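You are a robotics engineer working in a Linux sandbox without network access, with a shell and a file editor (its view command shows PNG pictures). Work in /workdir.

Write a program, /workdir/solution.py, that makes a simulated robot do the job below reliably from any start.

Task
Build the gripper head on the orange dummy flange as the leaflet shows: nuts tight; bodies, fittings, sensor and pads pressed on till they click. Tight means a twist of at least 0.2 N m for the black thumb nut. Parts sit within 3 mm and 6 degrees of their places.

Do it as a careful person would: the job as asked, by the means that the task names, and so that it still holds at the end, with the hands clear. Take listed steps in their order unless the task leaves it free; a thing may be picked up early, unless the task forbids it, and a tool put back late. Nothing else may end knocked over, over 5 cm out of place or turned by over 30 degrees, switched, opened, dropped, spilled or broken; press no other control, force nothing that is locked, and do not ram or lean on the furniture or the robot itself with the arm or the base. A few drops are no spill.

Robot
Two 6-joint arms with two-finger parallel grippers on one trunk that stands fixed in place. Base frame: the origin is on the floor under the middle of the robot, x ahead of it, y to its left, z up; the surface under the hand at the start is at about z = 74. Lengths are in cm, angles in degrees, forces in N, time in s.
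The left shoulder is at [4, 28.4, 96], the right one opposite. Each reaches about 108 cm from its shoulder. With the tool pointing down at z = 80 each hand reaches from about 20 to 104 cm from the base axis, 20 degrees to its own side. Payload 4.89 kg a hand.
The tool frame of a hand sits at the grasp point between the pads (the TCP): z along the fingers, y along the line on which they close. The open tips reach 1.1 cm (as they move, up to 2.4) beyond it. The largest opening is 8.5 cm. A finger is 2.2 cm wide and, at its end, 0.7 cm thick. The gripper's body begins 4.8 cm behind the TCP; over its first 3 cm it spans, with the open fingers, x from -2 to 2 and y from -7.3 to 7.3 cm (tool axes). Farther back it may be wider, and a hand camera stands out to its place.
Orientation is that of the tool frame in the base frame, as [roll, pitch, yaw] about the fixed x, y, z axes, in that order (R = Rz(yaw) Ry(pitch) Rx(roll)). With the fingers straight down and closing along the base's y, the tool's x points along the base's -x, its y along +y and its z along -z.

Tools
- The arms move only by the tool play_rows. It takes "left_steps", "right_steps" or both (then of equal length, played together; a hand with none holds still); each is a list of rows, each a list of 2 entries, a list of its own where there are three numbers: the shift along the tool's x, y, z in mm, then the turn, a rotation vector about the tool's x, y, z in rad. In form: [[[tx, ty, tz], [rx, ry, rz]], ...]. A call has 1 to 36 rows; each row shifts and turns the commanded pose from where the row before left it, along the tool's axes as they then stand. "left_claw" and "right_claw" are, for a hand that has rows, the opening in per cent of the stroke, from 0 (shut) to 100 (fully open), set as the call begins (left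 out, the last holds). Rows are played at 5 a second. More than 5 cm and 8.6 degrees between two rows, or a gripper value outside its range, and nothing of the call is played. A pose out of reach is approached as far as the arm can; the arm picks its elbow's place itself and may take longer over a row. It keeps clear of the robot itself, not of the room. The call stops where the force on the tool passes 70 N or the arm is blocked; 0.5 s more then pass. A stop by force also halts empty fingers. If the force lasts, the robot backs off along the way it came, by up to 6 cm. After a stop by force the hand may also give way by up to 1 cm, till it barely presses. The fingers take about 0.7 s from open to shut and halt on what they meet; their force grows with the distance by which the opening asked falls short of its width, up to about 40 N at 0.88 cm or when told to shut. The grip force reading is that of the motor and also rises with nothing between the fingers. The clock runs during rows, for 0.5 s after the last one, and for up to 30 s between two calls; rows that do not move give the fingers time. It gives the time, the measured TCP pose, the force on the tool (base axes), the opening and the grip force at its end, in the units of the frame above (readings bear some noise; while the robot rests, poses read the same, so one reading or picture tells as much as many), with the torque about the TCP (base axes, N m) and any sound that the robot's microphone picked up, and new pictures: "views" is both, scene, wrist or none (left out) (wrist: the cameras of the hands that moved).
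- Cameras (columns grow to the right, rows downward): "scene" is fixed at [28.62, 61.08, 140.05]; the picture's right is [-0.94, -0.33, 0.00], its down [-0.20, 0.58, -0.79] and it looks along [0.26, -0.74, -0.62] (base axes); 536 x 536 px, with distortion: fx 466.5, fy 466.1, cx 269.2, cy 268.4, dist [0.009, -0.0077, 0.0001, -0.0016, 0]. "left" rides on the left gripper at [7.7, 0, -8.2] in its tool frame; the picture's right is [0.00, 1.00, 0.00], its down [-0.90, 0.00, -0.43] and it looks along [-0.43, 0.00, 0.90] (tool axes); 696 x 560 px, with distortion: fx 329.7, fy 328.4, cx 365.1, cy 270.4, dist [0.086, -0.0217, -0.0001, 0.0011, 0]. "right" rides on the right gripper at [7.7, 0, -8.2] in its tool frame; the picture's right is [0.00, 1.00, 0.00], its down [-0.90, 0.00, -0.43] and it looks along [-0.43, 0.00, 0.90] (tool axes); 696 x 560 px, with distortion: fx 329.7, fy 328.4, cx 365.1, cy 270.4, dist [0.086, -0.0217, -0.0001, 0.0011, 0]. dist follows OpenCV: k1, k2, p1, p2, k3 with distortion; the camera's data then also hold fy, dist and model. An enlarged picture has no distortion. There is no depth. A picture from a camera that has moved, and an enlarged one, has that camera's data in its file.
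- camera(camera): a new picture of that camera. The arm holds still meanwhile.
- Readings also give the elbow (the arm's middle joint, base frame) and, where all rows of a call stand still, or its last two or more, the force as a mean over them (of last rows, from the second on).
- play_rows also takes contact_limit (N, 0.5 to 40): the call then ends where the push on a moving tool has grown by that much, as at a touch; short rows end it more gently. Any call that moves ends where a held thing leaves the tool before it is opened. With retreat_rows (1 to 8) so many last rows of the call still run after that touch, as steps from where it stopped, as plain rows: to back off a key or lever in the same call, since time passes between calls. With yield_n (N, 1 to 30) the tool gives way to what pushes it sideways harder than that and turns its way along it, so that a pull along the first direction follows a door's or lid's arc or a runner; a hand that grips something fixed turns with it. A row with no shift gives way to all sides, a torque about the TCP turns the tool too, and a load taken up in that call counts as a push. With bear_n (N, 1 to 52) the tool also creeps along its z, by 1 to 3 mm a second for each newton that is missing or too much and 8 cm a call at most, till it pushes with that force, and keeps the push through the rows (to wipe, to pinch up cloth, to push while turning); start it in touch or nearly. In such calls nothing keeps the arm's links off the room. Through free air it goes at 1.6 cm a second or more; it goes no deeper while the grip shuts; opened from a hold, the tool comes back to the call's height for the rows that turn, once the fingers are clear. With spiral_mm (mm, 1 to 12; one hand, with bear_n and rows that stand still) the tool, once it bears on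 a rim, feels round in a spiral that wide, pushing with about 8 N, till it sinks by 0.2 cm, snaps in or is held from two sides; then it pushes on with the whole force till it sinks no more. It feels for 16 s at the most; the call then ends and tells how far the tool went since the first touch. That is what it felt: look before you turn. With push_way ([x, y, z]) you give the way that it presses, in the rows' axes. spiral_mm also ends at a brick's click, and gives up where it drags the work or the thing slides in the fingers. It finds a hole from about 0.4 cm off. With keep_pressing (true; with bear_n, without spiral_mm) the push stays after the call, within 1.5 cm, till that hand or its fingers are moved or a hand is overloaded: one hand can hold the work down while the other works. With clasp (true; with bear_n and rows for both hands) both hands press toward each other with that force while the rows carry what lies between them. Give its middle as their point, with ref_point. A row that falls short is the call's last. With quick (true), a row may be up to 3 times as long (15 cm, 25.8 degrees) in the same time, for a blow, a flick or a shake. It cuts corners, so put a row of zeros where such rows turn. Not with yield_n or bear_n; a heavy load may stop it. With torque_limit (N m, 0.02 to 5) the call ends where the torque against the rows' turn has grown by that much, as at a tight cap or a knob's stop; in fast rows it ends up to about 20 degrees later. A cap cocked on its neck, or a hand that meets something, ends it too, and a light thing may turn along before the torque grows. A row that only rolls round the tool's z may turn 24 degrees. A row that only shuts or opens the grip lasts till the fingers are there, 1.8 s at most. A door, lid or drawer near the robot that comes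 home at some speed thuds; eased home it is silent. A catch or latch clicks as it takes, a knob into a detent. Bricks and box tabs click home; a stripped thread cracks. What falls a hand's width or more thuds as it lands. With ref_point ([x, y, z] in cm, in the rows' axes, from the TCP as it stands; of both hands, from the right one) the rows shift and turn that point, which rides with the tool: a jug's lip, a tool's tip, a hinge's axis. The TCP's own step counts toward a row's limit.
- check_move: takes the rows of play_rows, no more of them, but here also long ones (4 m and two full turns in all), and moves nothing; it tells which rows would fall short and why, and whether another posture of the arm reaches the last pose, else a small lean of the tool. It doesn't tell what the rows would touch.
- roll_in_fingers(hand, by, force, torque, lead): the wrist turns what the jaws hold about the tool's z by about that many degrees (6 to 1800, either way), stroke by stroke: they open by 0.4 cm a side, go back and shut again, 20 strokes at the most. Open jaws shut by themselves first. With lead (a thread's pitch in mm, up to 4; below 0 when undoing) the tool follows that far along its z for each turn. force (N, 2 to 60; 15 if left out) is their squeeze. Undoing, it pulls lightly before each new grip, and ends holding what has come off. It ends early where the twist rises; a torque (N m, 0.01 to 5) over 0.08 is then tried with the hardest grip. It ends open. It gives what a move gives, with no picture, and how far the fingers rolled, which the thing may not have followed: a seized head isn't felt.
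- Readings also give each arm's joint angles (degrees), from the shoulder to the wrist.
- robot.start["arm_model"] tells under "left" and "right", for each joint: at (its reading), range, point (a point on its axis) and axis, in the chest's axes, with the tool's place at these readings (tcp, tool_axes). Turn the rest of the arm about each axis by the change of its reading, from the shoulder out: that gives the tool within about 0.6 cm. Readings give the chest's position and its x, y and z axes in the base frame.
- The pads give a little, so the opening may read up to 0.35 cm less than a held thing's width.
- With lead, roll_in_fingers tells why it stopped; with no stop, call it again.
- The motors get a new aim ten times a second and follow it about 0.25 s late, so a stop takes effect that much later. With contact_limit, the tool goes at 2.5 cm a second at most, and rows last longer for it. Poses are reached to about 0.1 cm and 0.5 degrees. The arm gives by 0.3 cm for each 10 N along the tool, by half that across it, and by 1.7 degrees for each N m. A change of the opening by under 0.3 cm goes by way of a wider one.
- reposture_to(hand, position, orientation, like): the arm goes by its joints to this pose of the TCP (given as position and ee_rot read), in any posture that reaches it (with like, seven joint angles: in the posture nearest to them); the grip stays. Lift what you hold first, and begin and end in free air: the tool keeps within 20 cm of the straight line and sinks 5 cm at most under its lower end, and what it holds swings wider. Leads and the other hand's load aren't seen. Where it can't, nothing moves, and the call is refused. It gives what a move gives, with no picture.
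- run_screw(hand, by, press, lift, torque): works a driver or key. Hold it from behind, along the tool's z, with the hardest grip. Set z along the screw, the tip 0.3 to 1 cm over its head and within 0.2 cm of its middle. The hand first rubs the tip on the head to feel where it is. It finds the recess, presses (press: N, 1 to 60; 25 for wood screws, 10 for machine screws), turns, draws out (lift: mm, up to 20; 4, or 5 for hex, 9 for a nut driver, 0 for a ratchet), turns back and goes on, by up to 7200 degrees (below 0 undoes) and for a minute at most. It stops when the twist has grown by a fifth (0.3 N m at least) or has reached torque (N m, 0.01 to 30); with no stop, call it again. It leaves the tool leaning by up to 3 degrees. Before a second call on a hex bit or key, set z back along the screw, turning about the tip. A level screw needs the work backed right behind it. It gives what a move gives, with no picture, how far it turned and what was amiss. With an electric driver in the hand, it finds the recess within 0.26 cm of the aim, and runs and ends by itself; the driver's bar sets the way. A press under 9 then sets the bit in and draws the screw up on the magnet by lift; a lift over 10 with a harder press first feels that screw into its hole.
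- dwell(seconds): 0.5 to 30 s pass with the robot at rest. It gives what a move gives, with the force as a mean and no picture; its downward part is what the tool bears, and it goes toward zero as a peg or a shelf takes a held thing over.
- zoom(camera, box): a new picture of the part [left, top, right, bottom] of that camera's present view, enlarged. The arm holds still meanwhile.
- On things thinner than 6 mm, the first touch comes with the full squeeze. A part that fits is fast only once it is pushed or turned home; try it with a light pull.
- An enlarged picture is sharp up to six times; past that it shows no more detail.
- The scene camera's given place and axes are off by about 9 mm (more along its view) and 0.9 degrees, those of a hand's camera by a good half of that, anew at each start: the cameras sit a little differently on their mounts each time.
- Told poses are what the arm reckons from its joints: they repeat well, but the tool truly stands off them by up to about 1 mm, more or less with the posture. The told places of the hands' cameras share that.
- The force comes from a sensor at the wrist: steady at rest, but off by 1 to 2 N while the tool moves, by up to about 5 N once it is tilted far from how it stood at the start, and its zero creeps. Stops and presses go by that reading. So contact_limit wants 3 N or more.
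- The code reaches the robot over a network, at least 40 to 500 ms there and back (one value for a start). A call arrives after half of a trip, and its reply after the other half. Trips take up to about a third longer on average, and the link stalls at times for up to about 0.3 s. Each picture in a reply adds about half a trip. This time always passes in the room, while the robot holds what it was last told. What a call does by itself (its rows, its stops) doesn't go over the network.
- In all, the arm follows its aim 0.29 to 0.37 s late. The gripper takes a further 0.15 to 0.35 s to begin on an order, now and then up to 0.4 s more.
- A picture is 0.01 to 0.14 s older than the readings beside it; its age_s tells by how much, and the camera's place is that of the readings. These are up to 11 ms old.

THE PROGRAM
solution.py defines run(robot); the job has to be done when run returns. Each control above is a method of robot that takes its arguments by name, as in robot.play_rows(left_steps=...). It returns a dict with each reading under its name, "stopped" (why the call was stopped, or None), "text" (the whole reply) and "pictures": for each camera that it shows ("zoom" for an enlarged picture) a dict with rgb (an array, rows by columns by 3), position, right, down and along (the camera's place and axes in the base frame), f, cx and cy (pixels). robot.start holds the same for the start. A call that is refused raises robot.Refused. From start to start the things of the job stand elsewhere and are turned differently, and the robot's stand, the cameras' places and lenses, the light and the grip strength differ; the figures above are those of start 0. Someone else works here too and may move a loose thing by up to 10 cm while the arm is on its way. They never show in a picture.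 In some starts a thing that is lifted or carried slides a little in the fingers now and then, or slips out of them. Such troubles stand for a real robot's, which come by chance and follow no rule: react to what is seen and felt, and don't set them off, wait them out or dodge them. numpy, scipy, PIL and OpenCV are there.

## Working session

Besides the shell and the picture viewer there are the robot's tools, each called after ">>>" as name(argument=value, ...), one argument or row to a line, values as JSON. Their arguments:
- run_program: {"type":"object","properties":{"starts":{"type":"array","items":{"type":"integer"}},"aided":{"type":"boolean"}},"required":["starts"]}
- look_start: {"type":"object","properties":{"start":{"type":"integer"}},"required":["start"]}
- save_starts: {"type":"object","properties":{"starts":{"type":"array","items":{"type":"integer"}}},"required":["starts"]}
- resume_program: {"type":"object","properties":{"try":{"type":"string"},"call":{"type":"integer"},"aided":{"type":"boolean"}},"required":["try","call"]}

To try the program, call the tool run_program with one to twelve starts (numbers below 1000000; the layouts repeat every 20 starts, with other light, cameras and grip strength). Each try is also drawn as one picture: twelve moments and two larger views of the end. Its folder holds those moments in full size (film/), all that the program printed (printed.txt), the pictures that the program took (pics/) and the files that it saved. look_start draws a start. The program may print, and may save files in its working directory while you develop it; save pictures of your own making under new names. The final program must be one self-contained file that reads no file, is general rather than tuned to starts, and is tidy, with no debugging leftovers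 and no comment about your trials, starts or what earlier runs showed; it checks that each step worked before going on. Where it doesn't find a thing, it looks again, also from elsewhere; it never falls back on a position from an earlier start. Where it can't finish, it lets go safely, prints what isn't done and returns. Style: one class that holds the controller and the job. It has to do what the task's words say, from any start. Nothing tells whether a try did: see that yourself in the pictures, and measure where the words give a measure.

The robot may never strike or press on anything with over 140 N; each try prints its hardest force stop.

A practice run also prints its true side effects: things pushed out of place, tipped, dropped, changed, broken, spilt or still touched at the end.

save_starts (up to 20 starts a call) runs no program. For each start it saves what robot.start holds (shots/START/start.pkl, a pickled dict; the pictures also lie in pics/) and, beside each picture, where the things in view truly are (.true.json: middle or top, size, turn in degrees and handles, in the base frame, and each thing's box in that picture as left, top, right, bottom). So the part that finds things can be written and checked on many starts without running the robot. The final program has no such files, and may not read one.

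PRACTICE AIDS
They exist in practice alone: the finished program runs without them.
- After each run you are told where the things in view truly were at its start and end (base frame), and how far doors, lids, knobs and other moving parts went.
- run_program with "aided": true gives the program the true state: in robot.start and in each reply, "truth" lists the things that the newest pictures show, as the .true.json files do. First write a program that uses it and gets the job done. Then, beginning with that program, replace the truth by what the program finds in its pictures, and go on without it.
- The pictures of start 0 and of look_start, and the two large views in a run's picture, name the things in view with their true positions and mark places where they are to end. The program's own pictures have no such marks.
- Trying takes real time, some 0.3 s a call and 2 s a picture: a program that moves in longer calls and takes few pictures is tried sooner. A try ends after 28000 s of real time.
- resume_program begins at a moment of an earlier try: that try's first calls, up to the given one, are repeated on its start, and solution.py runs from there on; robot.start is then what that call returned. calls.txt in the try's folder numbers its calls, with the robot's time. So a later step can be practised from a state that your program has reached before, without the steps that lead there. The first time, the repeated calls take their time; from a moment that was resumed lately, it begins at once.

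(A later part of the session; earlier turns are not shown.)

View /workdir/v/a.png

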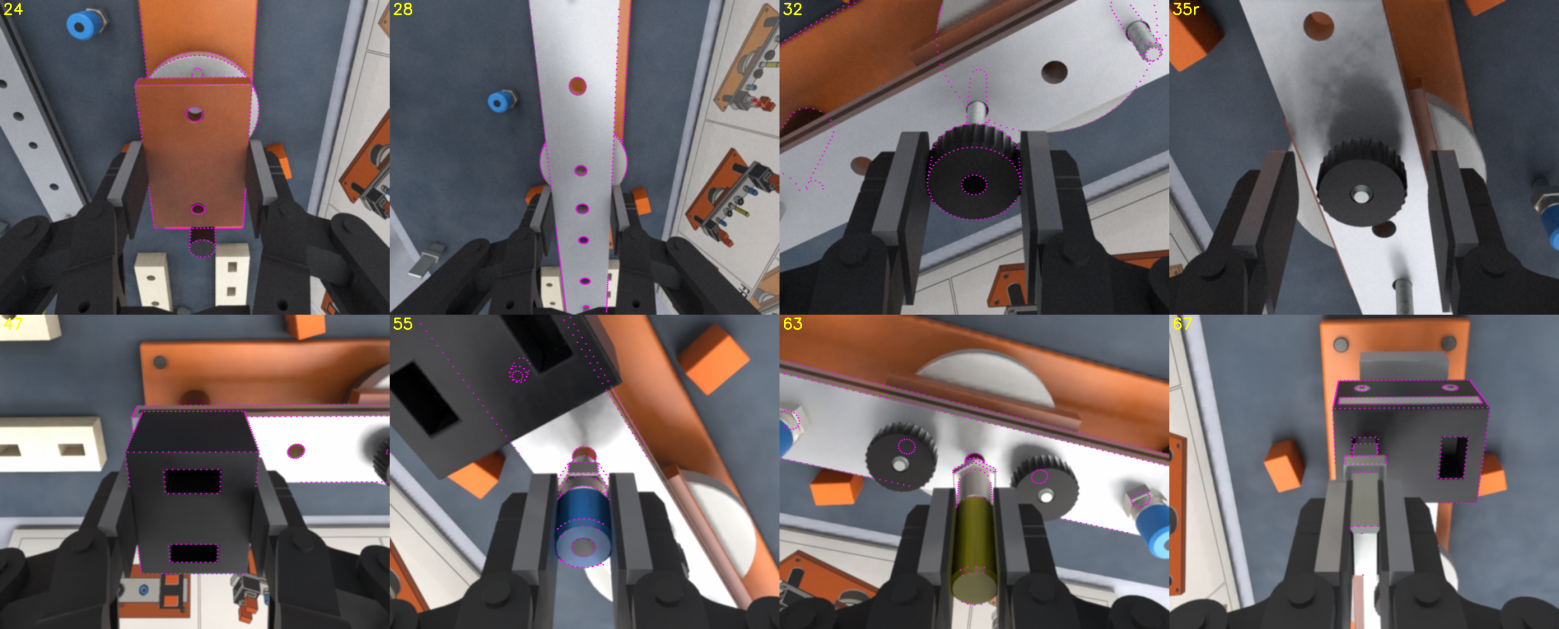

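```bash
cd /workdir && cat > solution.py <<'E'
import numpy as np
S=[[0,0,0],[0,0,0]]
def run(robot):
    f=open('log.txt','w')
    def go(tag,rows,gap=None,**k):
        if gap is not None: k['left_claw']=100*gap/8.5
        r=robot.play_rows(left_steps=rows,**k)
        if tag: print(tag,round(r['time_s']),'z',r['left_position'][2],'j',r['left_joint angles'][6],'F',r['left_wrist_force'],'T',r['left_ft_torque'][2],'g',r['left_finger_gap'],r['left_grip_force'],(r['stopped'] or '')[:20],[l for l in r['text'].split('\n') if 'heard' in l],file=f,flush=True)
        return r
    def rot(deg,step,lead=1.0):
        n=int(np.ceil(abs(deg)/step)); return [[[0,0,lead*deg/360/n],[0,0,np.radians(deg/n)]]]*n
    r=go('s',[S]*2); print(r['text'][-700:])
    r=go('t',rot(20,20)); 
    for k in range(10):
        r=go('',[S],3.3); r=go('b',rot(-155-r['left_joint angles'][6],23,0))
        r=go('c',[S],2.3); r=go('t',rot(310,20),torque_limit=0.08)
        if r['stopped']: print(r['stopped']); break
    r=go('',[S],3.3); r=go('b',rot(-100-r['left_joint angles'][6],23,0)); r=go('c',[S],0)
    for d in [.5]*4+[1]*4+[2]*5+[5]*8+[10]*8:
        r=go('f',rot(d,1)+[S]*2)
    go('o',[S],3.3)
E
```

```text
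(no output)
```

>>> resume_program(
  try="008_start25",
  call=93,
)

```text
start 25: the program ran to its end; ended at 310 s after 75 calls; force stops 0; side effects: none; picture: runs/009_start25/film.png
truly, at the start (base frame, cm): brown adapter plate middle [57.6, 10.2, 74.6], turned 121.0 degrees; gripper beam middle [57.7, -13.9, 75.3], turned -83.0 degrees; steel jaw middle [50.5, -27.5, 76.5], turned -29.0 degrees; steel jaw middle [69.1, -43.9, 76.5], turned -37.0 degrees; steel jaw middle [63.7, -53.1, 76.5], turned 156.0 degrees; steel jaw middle [58.2, -42.9, 76.5], turned 140.0 degrees; black thumb nut middle [72.4, 15.6, 74.9], turned 13.0 degrees; black gripper body middle [78.2, 7.4, 75.7], turned -60.0 degrees; blue air fitting middle [59.6, -38.4, 76.1], turned 52.0 degrees; orange finger pad middle [78.6, -18.9, 75.3], turned 107.0 degrees; orange finger pad middle [58.5, -50.0, 75.3], turned -73.0 degrees; black thumb nut middle [71.5, 9.4, 74.9], turned 55.0 degrees; black gripper body middle [49.7, -4.5, 75.7], turned 169.0 degrees; blue air fitting middle [65.1, -6.5, 76.1], turned 22.0 degrees; orange finger pad middle [59.8, -33.6, 75.3], turned 54.0 degrees; orange finger pad middle [66.4, -18.0, 75.3], turned 15.0 degrees
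truly, at the end (base frame, cm): brown adapter plate middle [72.1, -12.0, 79.2], turned 90.0 degrees; gripper beam middle [72.0, -12.0, 80.7], turned -90.0 degrees; steel jaw middle [50.5, -27.5, 76.5], turned -29.0 degrees; steel jaw middle [69.1, -43.9, 76.5], turned -37.0 degrees; steel jaw middle [63.7, -53.1, 76.5], turned 156.0 degrees; steel jaw middle [58.2, -42.9, 76.5], turned 140.0 degrees; black thumb nut middle [72.0, -14.8, 82.3], turned 39.0 degrees; black gripper body middle [78.2, 7.4, 75.7], turned -60.0 degrees; blue air fitting middle [59.6, -38.4, 76.1], turned 52.0 degrees; orange finger pad middle [78.6, -18.9, 75.3], turned 107.0 degrees; orange finger pad middle [58.5, -50.0, 75.3], turned -73.0 degrees; black thumb nut middle [71.5, 9.4, 74.9], turned 55.0 degrees; black gripper body middle [49.7, -4.5, 75.7], turned 169.0 degrees; blue air fitting middle [65.1, -6.5, 76.1], turned 22.0 degrees; orange finger pad middle [59.8, -33.6, 75.3], turned 54.0 degrees; orange finger pad middle [66.4, -18.0, 75.3], turned 15.0 degrees
force: [-0.14, 0.45, -0.45]
left_ft_torque: [-0.03, -0.07, 0.01]
left_finger_gap: 2.6
left_grip_force: 28.7
left_joint angles: [31.9, 61.4, 0.0, 40.3, 102.4, 90.1, 2.3]
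left_elbow: [37.3, 21.71, 116.41]
right_position: [35.96, -31.97, 107.88]
right_ee_rot: [-179.9, 0.2, -179.9]
right_wrist_force: [0.3, -0.4, -0.4]
right_mean force: [0.33, -0.37, -0.25]
right_ft_torque: [0.04, 0.05, -0.03]
right_finger_gap: 8.53
right_grip_force: 0.0
right_joint angles: [-6.5, -29.1, 0.0, 120.7, 91.8, 90.1, -6.6]
right_elbow: [-14.52, -39.0, 133.1]
left joints allow a turn about the tool's z of: [170.0, -170.0]
chest position: [0.01, -0.01, 96.0]
chest axes: [[1.0, 0.0, 0.0], [0.0, 1.0, 0.0], [0.0, 0.0, 1.0]]
```

```bash
cd /workdir; ls; wc -l src/*.py x_*.py; cat runs/009_start25/log.txt | cut -c1-260 | head -80
```

```text
all_find.sh
benches.pk
cal.pk
dev.py
dims.pk
dims.py
dims2.py
leaf.pk
lib0.py
mont.py
ortho0.py
pics
runs
shots
solution.py
src
start0
t0.py
t_cal.py
t_find.py
t_flange.py
t_plan.py
tri.py
v
vn.py
x_exp.py
x_log.py
x_survey.py
  189 src/10_geometry.py
  212 src/20_models.py
  345 src/30_vision.py
  165 src/40_finder.py
   59 src/45_grips.py
  255 src/50_motion.py
   40 src/60_job.py
   83 src/70_mount.py
   17 x_exp.py
   35 x_log.py
   20 x_survey.py
 1420 total
s 184 z 84.33 j 2.3 F [-0.3, 0.3, -0.6] T 0.01 g 2.6 28.7  []
t 185 z 84.33 j -17.9 F [-0.2, 3.2, -0.4] T 0.02 g 2.6 29.2  []
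b 188 z 84.35 j 118.9 F [0.4, 0.2, -0.6] T 0.0 g 3.28 0.1  []
c 190 z 84.37 j 118.8 F [0.4, 0.3, -0.4] T -0.03 g 2.52 6.3  []
t 194 z 84.25 j -175.6 F [2.2, 3.0, -0.9] T 0.02 g 2.52 6.1  []
b 197 z 84.23 j -175.4 F [-0.5, 0.1, -0.8] T -0.01 g 3.28 0.1  []
c 198 z 84.26 j -175.3 F [-0.1, 4.7, 1.5] T -0.01 g 2.52 6.1  []
t 199 z 84.26 j -175.3 F [0.5, 4.6, 1.2] T 0.0 g 2.52 6.6  []
b 202 z 84.25 j -175.2 F [-0.5, 0.8, -0.9] T -0.01 g 3.28 0.1  []
c 204 z 84.25 j -175.2 F [0.5, 2.9, -0.3] T -0.02 g 2.52 5.8  []
t 205 z 84.25 j -175.2 F [2.1, 2.8, -0.7] T -0.02 g 2.52 5.6  []
b 207 z 84.25 j -175.1 F [-0.8, 0.6, -0.6] T -0.03 g 3.28 0.0  []
c 209 z 84.28 j -175.5 F [1.0, 6.3, -0.2] T 0.01 g 2.52 5.8  []
t 210 z 84.28 j -175.5 F [1.1, 6.0, -0.4] T 0.01 g 2.52 5.9  []
b 213 z 84.28 j -175.4 F [-1.0, 0.4, -1.1] T 0.0 g 3.28 0.0  []
c 214 z 84.28 j -175.4 F [2.1, 2.7, -0.7] T -0.01 g 2.52 5.5  []
t 216 z 84.28 j -175.4 F [2.1, 2.8, -0.8] T -0.01 g 2.52 5.5  []
b 218 z 84.29 j -175.3 F [-0.8, 0.7, -0.9] T -0.01 g 3.28 0.0  []
c 220 z 84.33 j -175.2 F [1.4, 5.9, 0.3] T 0.01 g 2.52 6.1  []
t 220 z 84.33 j -175.2 F [1.5, 5.9, 0.3] T 0.01 g 2.52 5.4  []
b 223 z 84.34 j -175.2 F [-0.7, 0.0, -1.0] T -0.01 g 3.28 0.1  []
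c 225 z 84.35 j -175.2 F [0.9, 2.6, -0.5] T -0.01 g 2.52 6.1  []
t 226 z 84.35 j -175.2 F [2.4, 2.6, -1.1] T -0.03 g 2.52 5.6  []
b 228 z 84.36 j -175.3 F [-0.4, 0.6, -1.2] T 0.0 g 3.28 0.0  []
c 229 z 84.38 j -175.3 F [0.1, 4.9, 0.1] T 0.0 g 2.52 6.0  []
t 230 z 84.38 j -175.3 F [0.1, 4.9, 0.2] T -0.01 g 2.52 5.5  []
b 233 z 84.37 j -175.2 F [-1.1, 0.0, -1.4] T 0.0 g 3.28 0.0  []
c 235 z 84.39 j -175.2 F [-0.2, 2.5, 0.2] T -0.01 g 2.52 6.1  []
t 236 z 84.39 j -175.2 F [1.5, 2.3, -0.6] T -0.02 g 2.52 5.9  []
b 238 z 84.39 j -175.3 F [-0.9, 1.1, -0.6] T -0.02 g 3.28 0.0  []
c 240 z 84.45 j -175.3 F [0.8, 5.1, 0.0] T -0.01 g 2.52 5.9  []
t 241 z 84.45 j -175.3 F [0.7, 4.9, 0.2] T -0.02 g 2.52 6.0  []
b 244 z 84.45 j -175.3 F [-0.6, -0.3, 0.1] T -0.02 g 3.28 0.1  []
c 245 z 84.44 j -175.3 F [2.5, 2.2, -0.8] T -0.04 g 2.52 29.2  []
f 247 z 84.44 j -175.3 F [2.0, 5.2, -0.6] T -0.04 g 2.52 28.5  []
f 248 z 84.44 j -175.6 F [1.8, 5.5, 0.0] T 0.0 g 2.52 28.7  []
f 250 z 84.44 j -175.4 F [4.7, 6.9, -0.2] T -0.05 g 2.52 29.0  []
f 251 z 84.43 j -175.4 F [3.7, 6.1, -0.3] T -0.02 g 2.52 28.5  []
f 252 z 84.43 j -175.5 F [3.9, 10.8, -0.8] T -0.06 g 2.52 28.7  []
f 254 z 84.43 j -175.4 F [3.6, 9.8, -0.5] T -0.02 g 2.52 29.2  []
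f 255 z 84.42 j -175.3 F [6.2, 11.2, -0.1] T -0.03 g 2.52 28.5  []
f 257 z 84.42 j -175.3 F [6.6, 12.3, -0.3] T -0.04 g 2.52 29.0  []
f 258 z 84.41 j -175.4 F [8.3, 16.4, -0.1] T -0.02 g 2.56 28.6  []
f 260 z 84.41 j -175.3 F [7.4, 18.5, -0.4] T -0.02 g 2.56 28.1  []
f 262 z 84.41 j -175.5 F [10.3, 19.6, 0.0] T -0.03 g 2.56 29.0  []
f 263 z 84.41 j -175.5 F [12.5, 22.2, 0.1] T -0.03 g 2.56 29.0  []
f 265 z 84.4 j -175.5 F [11.2, 24.6, 1.1] T -0.03 g 2.56 29.1  []
f 267 z 84.36 j -175.6 F [16.4, 32.2, -0.2] T -0.04 g 2.56 28.8  []
f 270 z 84.34 j -175.5 F [21.8, 35.7, -0.4] T -0.1 g 2.56 29.2  []
f 272 z 84.3 j -175.8 F [25.5, 44.9, -1.0] T -0.05 g 2.56 28.8  []
f 274 z 84.28 j -175.7 F [28.0, 50.1, 0.0] T -0.07 g 2.56 29.1  []
f 275 z 84.26 j -175.7 F [0.0, 5.0, 0.9] T -0.06 g 2.64 28.9 stopped in row 4 (le []
f 278 z 84.25 j -175.2 F [4.8, 15.0, 0.1] T -0.05 g 2.64 28.6  []
f 280 z 84.24 j -175.4 F [10.8, 16.0, 0.1] T -0.06 g 2.64 28.9  []
f 282 z 84.22 j -175.4 F [13.9, 25.0, 0.1] T -0.08 g 2.64 28.9  []
f 285 z 84.19 j -175.4 F [23.9, 37.8, -0.1] T -0.13 g 2.64 29.0  []
f 289 z 84.13 j -175.5 F [29.6, 48.8, -0.6] T -0.18 g 2.64 28.8  []
f 291 z 84.12 j -175.7 F [0.9, 7.1, -0.8] T -0.12 g 2.68 28.9 stopped in row 7 (le []
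f 294 z 84.1 j -175.5 F [8.7, 15.3, 0.2] T -0.17 g 2.68 28.9  []
f 297 z 84.11 j -175.6 F [16.1, 28.1, -0.8] T -0.22 g 2.68 29.0  []
f 301 z 84.11 j -175.5 F [18.8, 30.6, -0.5] T -0.24 g 2.68 28.6  []
f 304 z 84.11 j -175.5 F [19.1, 30.7, -0.6] T -0.22 g 2.68 28.3  []
f 307 z 84.11 j -175.5 F [18.8, 30.7, -0.5] T -0.21 g 2.68 29.4  []
o 310 z 84.12 j -175.6 F [-2.1, 0.5, -0.5] T -0.12 g 3.28 0.1  []
```

```bash
cd /workdir; cat src/10_geometry.py src/20_models.py
```

```text
"""Builds the gripper head on the dummy flange, in the order of the leaflet.

Every thing is known by its shape.  The hand cameras are calibrated on the flange, the parts are found by
matching their edges in the pictures, and each part is measured again in the fingers before it is put on.
Lengths are in cm, angles in degrees and poses are 4 x 4 matrices in the base frame.
"""
import itertools
import re
from types import SimpleNamespace as Record

import cv2
import numpy as np
from scipy.spatial import ConvexHull
from scipy.spatial.transform import Rotation

# ---------------------------------------------------------------------------------------------- poses

UP = np.array([0.0, 0.0, 1.0])


def shift(x=0.0, y=0.0, z=0.0):
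    pose = np.eye(4)
    pose[:3, 3] = x, y, z
    return pose


def twist(vector):
    """The pose for a shift (cm) and a rotation vector (rad), given as six numbers."""
    pose = shift(*vector[:3])
    pose[:3, :3] = cv2.Rodrigues(np.array(vector[3:], float))[0]
    return pose


def untwist(pose):
    return np.r_[pose[:3, 3], Rotation.from_matrix(pose[:3, :3]).as_rotvec()]


def turn(axis, degrees):
    vector = np.zeros(6)
    vector[3 + "xyz".index(axis)] = np.radians(degrees)
    return twist(vector)


def inverse(pose):
    back = np.eye(4)
    back[:3, :3] = pose[:3, :3].T
    back[:3, 3] = -pose[:3, :3].T @ pose[:3, 3]
    return back


def apply(pose, points):
    return np.asarray(points, float) @ pose[:3, :3].T + pose[:3, 3]


def moved_to(pose, position):
    moved = pose.copy()
    moved[:3, 3] = position
    return moved


def angle_between(a, b):
    cosine = (np.trace(a[:3, :3].T @ b[:3, :3]) - 1) / 2
    return float(np.degrees(np.arccos(np.clip(cosine, -1, 1))))


def distance(a, b):
    return float(np.linalg.norm(a[:3, 3] - b[:3, 3]))


def lean(pose):
    """The angle between the pose's z and the vertical."""
    return float(np.degrees(np.arccos(np.clip(pose[2, 2], -1, 1))))


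def heading(pose):
    return float(np.degrees(np.arctan2(pose[1, 0], pose[0, 0])))


def unit(vectors):
    return vectors / np.maximum(np.linalg.norm(vectors, axis=-1, keepdims=True), 1e-9)


# --------------------------------------------------------------------------------------------- shapes

def rectangle(length, width, z, x=0.0, y=0.0):
    return np.array([[x + a * length / 2, y + b * width / 2, z] for a, b in ((1, 1), (-1, 1), (-1, -1), (1, -1))])


def circle(diameter, z, x=0.0, y=0.0, sides=20):
    angles = np.arange(sides) * 2 * np.pi / sides
    return np.c_[x + diameter / 2 * np.cos(angles), y + diameter / 2 * np.sin(angles), np.full(sides, float(z))]


def solid(foot, top, colour):
    """The convex piece between two outlines that both run anticlockwise."""
    sides = unit(np.cross(np.roll(foot, -1, 0) - foot, top - foot))
    cap = unit(np.cross(top[1] - top[0], top[2] - top[1]))
    normals = np.vstack([sides, -cap, cap])
    offsets = np.einsum("ij,ij->i", normals, np.vstack([foot, foot[0], top[0]]))
    return Record(foot=foot, top=top, normals=normals, offsets=offsets, colour=colour)


def block(length, width, z0, z1, colour=None, x=0.0, y=0.0):
    return solid(rectangle(length, width, z0, x, y), rectangle(length, width, z1, x, y), colour)


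def rod(diameter, z0, z1, colour, x=0.0, y=0.0, sides=20, tip=None):
    return solid(circle(diameter, z0, x, y, sides), circle(tip or diameter, z1, x, y, sides), colour)


def edges_of(pieces, marks):
    """Each edge as (start, end, normal of one face, normal of the other, whether it is a crease)."""
    for piece in pieces:
        count = len(piece.foot)
        for i in range(count):
            j = (i + 1) % count
            yield piece.foot[i], piece.foot[j], piece.normals[i], piece.normals[-2], True
            yield piece.top[i], piece.top[j], piece.normals[i], piece.normals[-1], True
            yield piece.foot[j], piece.top[j], piece.normals[i], piece.normals[j], count <= 6
    for mark in marks:
        normal = unit(np.cross(mark[1] - mark[0], mark[2] - mark[1]))
        for start, end in zip(mark, np.roll(mark, -1, 0)):
            yield start, end, normal, normal, True


def fractions(length, step):
    count = max(1, int(round(length / step)))
    return (np.arange(count) + 0.5) / count


def skin_of(piece, step):
    """Points spread over the faces of a piece, with the normals there."""
    count = len(piece.foot)
    quads = [(piece.foot[i], piece.foot[(i + 1) % count], piece.top[i], piece.top[(i + 1) % count], piece.normals[i])
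             for i in range(0, count, 1 if count <= 6 else 2)]
    for ring, normal in ((piece.foot, piece.normals[-2]), (piece.top, piece.normals[-1])):
        a, b, c, d = (ring[k * count // 4] for k in range(4))
        quads.append((a, b, d, c, normal))
    points, normals = [], []
    for a, b, c, d, normal in quads:
        grid = np.meshgrid(fractions(np.linalg.norm(b - a), step), fractions(np.linalg.norm(c - a), step))
        s, t = (part.reshape(-1, 1) for part in grid)
        points.append((a + (b - a) * s) * (1 - t) + (c + (d - c) * s) * t)
        normals.append(np.tile(normal, (len(s), 1)))
    return np.vstack(points), np.vstack(normals)


def outside(form, points):
    """About how far points, given in the shape's frame, lie outside it; below zero inside."""
    heights = points @ form.normals.T - form.offsets
    return np.maximum.reduceat(heights, form.firsts, axis=1).min(axis=1)


def shape(pieces, marks=(), step=0.2):
    """A shape made of convex pieces and of outlines marked on them, sampled along its edges and faces."""
    form = Record(pieces=pieces, step=step, normals=np.vstack([p.normals for p in pieces]),
                  offsets=np.concatenate([p.offsets for p in pieces]),
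                  firsts=np.cumsum([0] + [len(p.offsets) for p in pieces[:-1]]),
                  corners=np.vstack([ring for p in pieces for ring in (p.foot, p.top)]))
    rows = []
    for start, end, one, other, crease in edges_of(pieces, marks):
        length = np.linalg.norm(end - start)
        stops = fractions(length, step)
        common = np.r_[(end - start) / length, one, other, crease, length / len(stops)]
        rows.append(np.c_[start + stops[:, None] * (end - start), np.tile(common, (len(stops), 1))])
    rows = np.vstack(rows)
    form.points, form.along, form.one, form.other = rows[:, 0:3], rows[:, 3:6], rows[:, 6:9], rows[:, 9:12]
    form.crease, form.length = rows[:, 12] > 0, rows[:, 13]
    skins = [skin_of(piece, 2 * step) for piece in pieces]
    points, normals = np.vstack([s[0] for s in skins]), np.vstack([s[1] for s in skins])
    colours = np.concatenate([[piece.colour or ""] * len(s[0]) for piece, s in zip(pieces, skins)])
    bare = outside(form, points + 0.03 * normals) > 0
    form.skin, form.skin_normals, form.skin_colours = points[bare], normals[bare], colours[bare]
    cloud = np.vstack([form.corners, form.points, form.skin])
    form.cloud = cloud[np.unique(np.round(cloud / (1.5 * step)), axis=0, return_index=True)[1]]
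    form.middle = (form.corners.min(0) + form.corners.max(0)) / 2
    form.radius = float(np.linalg.norm(form.corners - form.middle, axis=1).max())
    return form


def hidden_by(form, points, eye, margin=-0.015):
    """Which of the points the shape hides from the eye; all in the shape's frame."""
    here = (points @ form.normals.T - form.offsets - margin).astype(np.float32)
    there = (form.normals @ eye - form.offsets - margin).astype(np.float32)
    drop = here - there
    cut = here / np.where(np.abs(drop) < 1e-9, 1e-9, drop)
    enter = np.maximum.reduceat(np.where(drop >= 0, cut, 0), form.firsts, axis=1)
    leave = np.minimum.reduceat(np.where(drop < 0, cut, 1), form.firsts, axis=1)
    return (np.maximum(enter, 0) < np.minimum(leave, 1)).any(axis=1)


# ---------------------------------------------------------------------------------- the bench and parts
# The bench frame lies on the mat under the flange's middle: x away from the robot, y along the flange.
# A part's frame lies in the middle of its underside, with z up as it is mounted.

MAT_LEVEL = 74.2
MAT_THICKNESS = 0.2
MAT = (-25.3, 10.68, -41.97, 38.48)
TABLE = (-26.94, 32.78, -42.9, 100.0)
STUD, STUD_TOP, POST, PORT, SLOT = 2.8, 8.37, 12.2, 7.4, 1.6
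DISC_TOP, PLATE_TOP, BEAM_TOP = 4.5, 5.3, 6.68
BOTH = (-1, 1)


def region(x0, x1, y0, y1, z0, z1):
    return block(x1 - x0, y1 - y0, z0, z1, None, (x0 + x1) / 2, (y0 + y1) / 2)


def pin(diameter, z0, z1, tip, x=0.0, y=0.0):
    return [rod(diameter, z0, z1 - 0.13, "steel", x, y, 12), rod(diameter, z1 - 0.13, z1, "steel", x, y, 12, tip)]


FLANGE = shape(
    [block(7.97, 30.94, 0, 0.87, "orange"), rod(5.24, 0.87, 3.61, "black", sides=28),
     rod(7.79, 3.61, DISC_TOP, "steel", sides=48)]
    + [rod(2.14, 0.87, 5.27, "black", y=side * POST) for side in BOTH]
    + [piece for side in BOTH for piece in pin(0.6, DISC_TOP, STUD_TOP, 0.4, y=side * STUD)],
    [circle(0.87, 1.0, a * 2.9, b * 14.3, 12) for a in BOTH for b in BOTH], 0.3)
RACKS = shape(
    [block(3.2, 14, 0, 1.5, None, -6, -27.5), block(3.6, 17, 0, 1.5, None, 3, -27.5)],
    [circle(0.9, 1.5, -6, -27.5 + 5 * k) for k in (-1, 0, 1)]
    + [rectangle(0.95, 1.74, 1.5, 3, -27.5 + 4.5 * k) for k in (-1.5, -0.5, 0.5, 1.5)], 0.4)
LEAFLET = shape([solid(rectangle(17, 42, 0, 20.25, -7), rectangle(0.3, 42, 25.5, 28.5, -7), None),
                 region(11.75, 31.1, -28, 14, -0.2, 0)], step=0.6)
LEAFLET_RANGE = shape([solid(rectangle(20, 54, 0, 20.7, -6), rectangle(2, 54, 25.5, 28.5, -6), None)], step=60)
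MACHINE = shape([region(-5.3, 20.5, 40.3, 70, -0.2, 12.5), region(-6.6, -5.3, 42, 54, 4.5, 8.5),
                 region(-1, 19, 42, 62.5, 12.5, 22.5), region(1, 19, 42, 48, 22.5, 38)], step=3)
WALL = shape([region(-120, 120, -80, -48, -74, 150)], step=60)
TABLE_TOP = shape([region(*TABLE, -8, -MAT_THICKNESS), region(*MAT, -MAT_THICKNESS, 0)], step=0.5)

FORMS = {
    "plate": shape([block(8.4, 4.8, 0, 0.8, "brown")], [circle(0.68, 0.8, side * STUD) for side in BOTH]),
    "beam": shape(
        [block(30, 3.62, 0, 1.38, "steel")]
        + [piece for side in BOTH for off in (-1.1, 1.1) for piece in pin(0.5, 1.38, 2.29, 0.3, side * POST + off)],
        [circle(0.67, 1.38, side * STUD) for side in BOTH] + [circle(0.79, 1.38, k * PORT) for k in (-1, 0, 1)], 0.25),
    "nut": shape([rod(1.6, 0, 0.45, "black"), rod(2.42, 0.45, 1.47, "black", sides=32)],
                 [circle(0.66, 1.47), circle(0.66, 0)[::-1]], 0.15),
    "body": shape(
        [block(3.97, 5.38, 0, 2.98, "black")],
        [rectangle(1.74, 0.93, 2.98, 0, side * SLOT) for side in BOTH] + [circle(0.58, 0, 1.1 * side)[::-1] for side in BOTH]
        + [apply(turn("z", yaw) @ turn("y", 90), mark) for yaw in (0, 180)
           for mark in (rectangle(0.62, 5.04, 2, -2.31), circle(0.6, 2, -1, -1.7, 12), circle(0.6, 2, -1, 1.7, 12))], 0.17),
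    "fitting": shape(
        [rod(0.8, 0, 1, "steel", sides=16), rod(1.72, 1, 1.58, "steel", sides=6), rod(1.36, 1.58, 2.26, "steel"),
         rod(1.58, 2.26, 3.62, "blue"), rod(1.58, 3.62, 3.75, "blue", tip=1.34)], [circle(0.6, 3.75, sides=12)], 0.15),
    "sensor": shape(
        [rod(0.8, 0, 1, "steel", sides=16), rod(1.79, 1, 1.3, "steel", sides=6), rod(1.19, 1.3, 3.07, "steel"),
         rod(1.3, 3.07, 6.07, "yellow"), rod(1.3, 6.07, 6.17, "yellow", tip=1.12)], step=0.15),
    "jaw": shape(
        [block(1.6, 0.8, 0, 1.41, "steel"), block(2.2, 1.3, 1.41, 1.9, "steel"), block(1.6, 0.8, 1.9, 4.42, "steel"),
         solid(rectangle(1.6, 0.8, 4.42), rectangle(1.37, 0.57, 4.55), "steel")], step=0.15),
    "pad": shape([block(2.26, 1.48, 0, 2.12, "orange")], [rectangle(1.7, 0.9, 0)[::-1]], 0.15),
}

# How each kind can rest, upright first, and after how many degrees round the vertical it then looks the same.
RESTS = {kind: [(turn(axis, degrees), period) for axis, degrees, period in rests] for kind, rests in {
    "plate": [("x", 0, 180)],
    "beam": [("x", 0, 180), ("x", 90, 360)],
    "nut": [("x", 0, 1), ("x", 180, 1), ("x", 90, 360), ("x", 48, 360)],
    "body": [("x", 0, 180), ("x", 180, 180), ("x", 90, 360), ("y", 90, 360)],
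    "fitting": [("x", 0, 60), ("x", 180, 60), ("x", 89, 360)],
    "sensor": [("x", 0, 60), ("x", 91.5, 360)],
    "jaw": [("x", 0, 180), ("x", 95.7, 360), ("y", 96.8, 360)],
    "pad": [("x", 0, 180), ("x", 180, 180), ("x", 90, 360), ("y", 90, 360)],
}.items()}


# ------------------------------------------------------------------------------------ the hand and arm

STROKE = 8.5
TOOL_DOWN = turn("y", 180)
CAMERA_MOUNT = shift(7.67, 0, -8.1) @ turn("z", 90) @ turn("x", -25.5)
STAND = shape([region(-30, 17, -56, 56, 0, 80)], step=60)


def tip_reach(gap):
    """How far the finger tips stand beyond the TCP at an opening; the fingers swing on links."""
    return float(np.sqrt(5.75 ** 2 - (gap / 2 - 0.57) ** 2) - 3.3)


def hand_shape(gap):
    """The hand as its own camera sees it, a little larger than it is."""
    tip, pieces = tip_reach(gap), [block(5, 15, -12, -5.8)]
    for side in BOTH:
        inner = gap / 2 - 0.06
        pieces += [solid(rectangle(2.5, 2.0, tip - 4, 0, side * (inner + 1.0)),
                         rectangle(2.5, 1.1, tip + 0.15, 0, side * (inner + 0.55)), None),
                   block(4.2, 4.2, -9, tip - 3.7, y=side * (inner + 1.8))]
    return shape(pieces, step=5)


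def hand_balls(gap):
    """The hand as balls (x, y, z, radius) in the tool frame; the pads are points on their faces."""
    tip, half = tip_reach(gap), gap / 2
    finger = [(x, half + y, tip - z, 0) for x in np.linspace(-1.1, 1.1, 5) for y in (0, 0.75)
              for z in (0, 0.5, 1.1, 1.8, 2.7, 3.6)]
    finger += [(x, half + y, tip - z, 0.6) for x in (-0.4, 0.4) for y, z in ((0.65, 2.2), (0.8, 3.2))]
    finger += [(x, half + y, tip - z, 0.75) for x in (-1.25, 0, 1.25) for y, z in ((0.8, 4.5), (1.7, 4.7), (2.5, 5.1))]
    finger += [(x, half / 2 + 1, tip / 2 - 6.1, 1) for x in (-1, 1)]
    finger += [(0, half / 2 + 4.2, tip - 7.3, 1.4), (0, 5.8, 1.8 * tip - 10.7, 1.4), (0, 2.5, -8.6, 2.5)]
    body = [(0, 0, -10.3, 4.1), (0, 0, -13.5, 4.4), (0, 0, -17, 4.4), (0, 0, -21, 4.4), (0, 0, -26.2, 4.4),
            (8.3, 0, -9.4, 2.4), (5.5, 0, -11, 1.6)]
    return np.vstack([finger, np.array(finger) * [1, -1, 1, 1], body])


def arm_of(start, hand):
    """The lengths of an arm, from the robot's model of it."""
    model = start["arm_model"][hand]
    points = np.array(model["point"]) @ np.array(start["chest axes"]) + start["chest position"]
    across = np.array(model["axis"][1]) @ np.array(start["chest axes"])
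    offsets = (points - points[0]) @ across
    flat = points - offsets[:, None] * across
    tcp = np.array(model["tcp"]) @ np.array(start["chest axes"]) + start["chest position"]
    pointing = np.array(model["tool_axes"])[2] @ np.array(start["chest axes"])
    length = abs((tcp - points[5]) @ pointing)
    return Record(base=points[0], upper=np.linalg.norm(flat[3] - flat[0]), fore=np.linalg.norm(flat[4] - flat[3]),
                  shoulder=offsets[1], offset=offsets[5], hand=length,
                  wrist=np.linalg.norm(tcp - length * pointing - points[5]))


def postures(arm, tools):
    """For a stack of tool poses: whether the arm reaches them, its links as balls, and the wrist's angles."""
    pointing = tools[:, :3, 2]
    centre = tools[:, :3, 3] - arm.hand * pointing
    offset = centre - arm.base
    radius = np.maximum(np.hypot(offset[:, 0], offset[:, 1]), 20)
    swing = np.arctan2(offset[:, 1], offset[:, 0]) - np.arcsin(arm.offset / radius)
    ahead = np.c_[np.cos(swing), np.sin(swing), 0 * swing]
    across = np.cross(UP, ahead)
    link = unit(np.cross(pointing, across))
    wrist = centre - arm.wrist * link - arm.offset * across
    out, up = np.einsum("ij,ij->i", wrist - arm.base, ahead), wrist[:, 2] - arm.base[2]
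    cosine = (out ** 2 + up ** 2 - arm.upper ** 2 - arm.fore ** 2) / (2 * arm.upper * arm.fore)
    bend = np.arccos(np.clip(cosine, -1, 1))
    rise = np.arctan2(up, out) + np.arctan2(arm.fore * np.sin(bend), arm.upper + arm.fore * np.cos(bend))
    elbow = arm.base + arm.upper * (np.cos(rise)[:, None] * ahead + np.sin(rise)[:, None] * UP)
    spin = np.degrees(np.arctan2(-np.einsum("ij,ij->i", tools[:, :3, 1], link),
                                 -np.einsum("ij,ij->i", tools[:, :3, 0], link)))
    reached = ((bend > np.radians(16)) & (bend < np.radians(153)) & (np.abs(spin) < 168) & (out > 8)
               & (np.abs(np.einsum("ij,ij->i", pointing, across)) < 0.88) & (rise < np.radians(175)))
    inward = np.sign(arm.offset) * across
    links = [(elbow + (wrist - elbow) * t, 4.0) for t in np.linspace(0, 1, 9)]
    links += [(wrist + k * inward, 4.2) for k in (-2, 3, 8, 12.5)]
    links += [(centre - k * link, 4.2) for k in (0, 4, 8, 12)]
    links += [(elbow + k * inward, 5.8) for k in (2, 8, 14)]
    links += [(arm.base + arm.shoulder * across + (elbow - arm.base) * t, 5.5) for t in np.linspace(0, 0.9, 7)]
    links += [(arm.base + 0 * elbow + k * UP, 6.5) for k in (-12, -6, 1)]
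    balls = np.stack([np.c_[place, np.full(len(tools), size)] for place, size in links], axis=1)
    return Record(reached=reached, balls=balls, spin=spin, swing=np.degrees(swing), bend=np.degrees(bend))


def carried(tools, balls):
    """Balls given in the tool frame, placed at each of the tool poses."""
    centres = balls[:, :3] @ tools[:, :3, :3].transpose(0, 2, 1) + tools[:, None, :3, 3]
    return np.concatenate([centres, np.broadcast_to(balls[:, 3:], centres.shape[:2] + (1,))], axis=2)


def balls_apart(some, others):
    """For each row, the least gap between two sets of balls."""
    centres = np.linalg.norm(some[:, :, None, :3] - others[:, None, :, :3], axis=3)
    return (centres - some[:, :, None, 3] - others[:, None, :, 3]).min(axis=(1, 2))


def clearance(balls, things, most=3.0):
    """For each row of balls, how near it comes to any of the things."""
    flat = balls.reshape(-1, 4)
    free = np.full(len(flat), float(most))
    x, y, z, radius = np.ascontiguousarray(flat.T)
    reach = radius + most
    for thing in things:
        corners = apply(thing.pose, thing.form.corners)
        low, high = corners.min(0), corners.max(0)
        near = np.flatnonzero((z - reach < high[2]) & (y + reach > low[1]) & (y - reach < high[1]))
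        near = near[(x[near] + reach[near] > low[0]) & (x[near] - reach[near] < high[0])]
        for chunk in np.array_split(near, 1 + len(near) // 20000) if len(near) else ():
            gaps = outside(thing.form, apply(inverse(thing.pose), flat[chunk, :3])) - radius[chunk]
            free[chunk] = np.minimum(free[chunk], gaps)
    return free.reshape(balls.shape[:-1]).min(axis=-1)


def tool_pose(position, yaw=0.0, tilt=(0.0, 0.0)):
    """The tool pointing down, turned by yaw and then tilted by a level rotation vector."""
    return twist([*position, *np.radians(tilt), 0]) @ turn("z", yaw) @ TOOL_DOWN


def tool_numbers(arm, tool):
    """Position, yaw and tilt of a tool pose; the yaw counts whole turns as the wrist does."""
    axis = np.cross(-UP, tool[:3, 2])
    tilt = unit(axis)[:2] * np.arccos(np.clip(-tool[2, 2], -1, 1))
    yaw = heading(inverse(twist([0, 0, 0, *tilt, 0])) @ tool @ TOOL_DOWN)
    posture = postures(arm, tool[None])
    yaw += 360 * round((posture.swing[0] + posture.spin[0] - yaw) / 360)
    return np.r_[tool[:3, 3], yaw, np.degrees(tilt)]


def sweep(start, end, step=1.5, degrees=5.0):
    """The tool poses on the way between two sets of tool numbers, the first left out."""
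    way = end - start
    count = int(np.ceil(max(np.linalg.norm(way[:3]) / step, np.linalg.norm(way[3:]) / degrees, 1)))
    return np.array([tool_pose(q[:3], q[3], q[4:]) for q in start + way * np.arange(1, count + 1)[:, None] / count])
```

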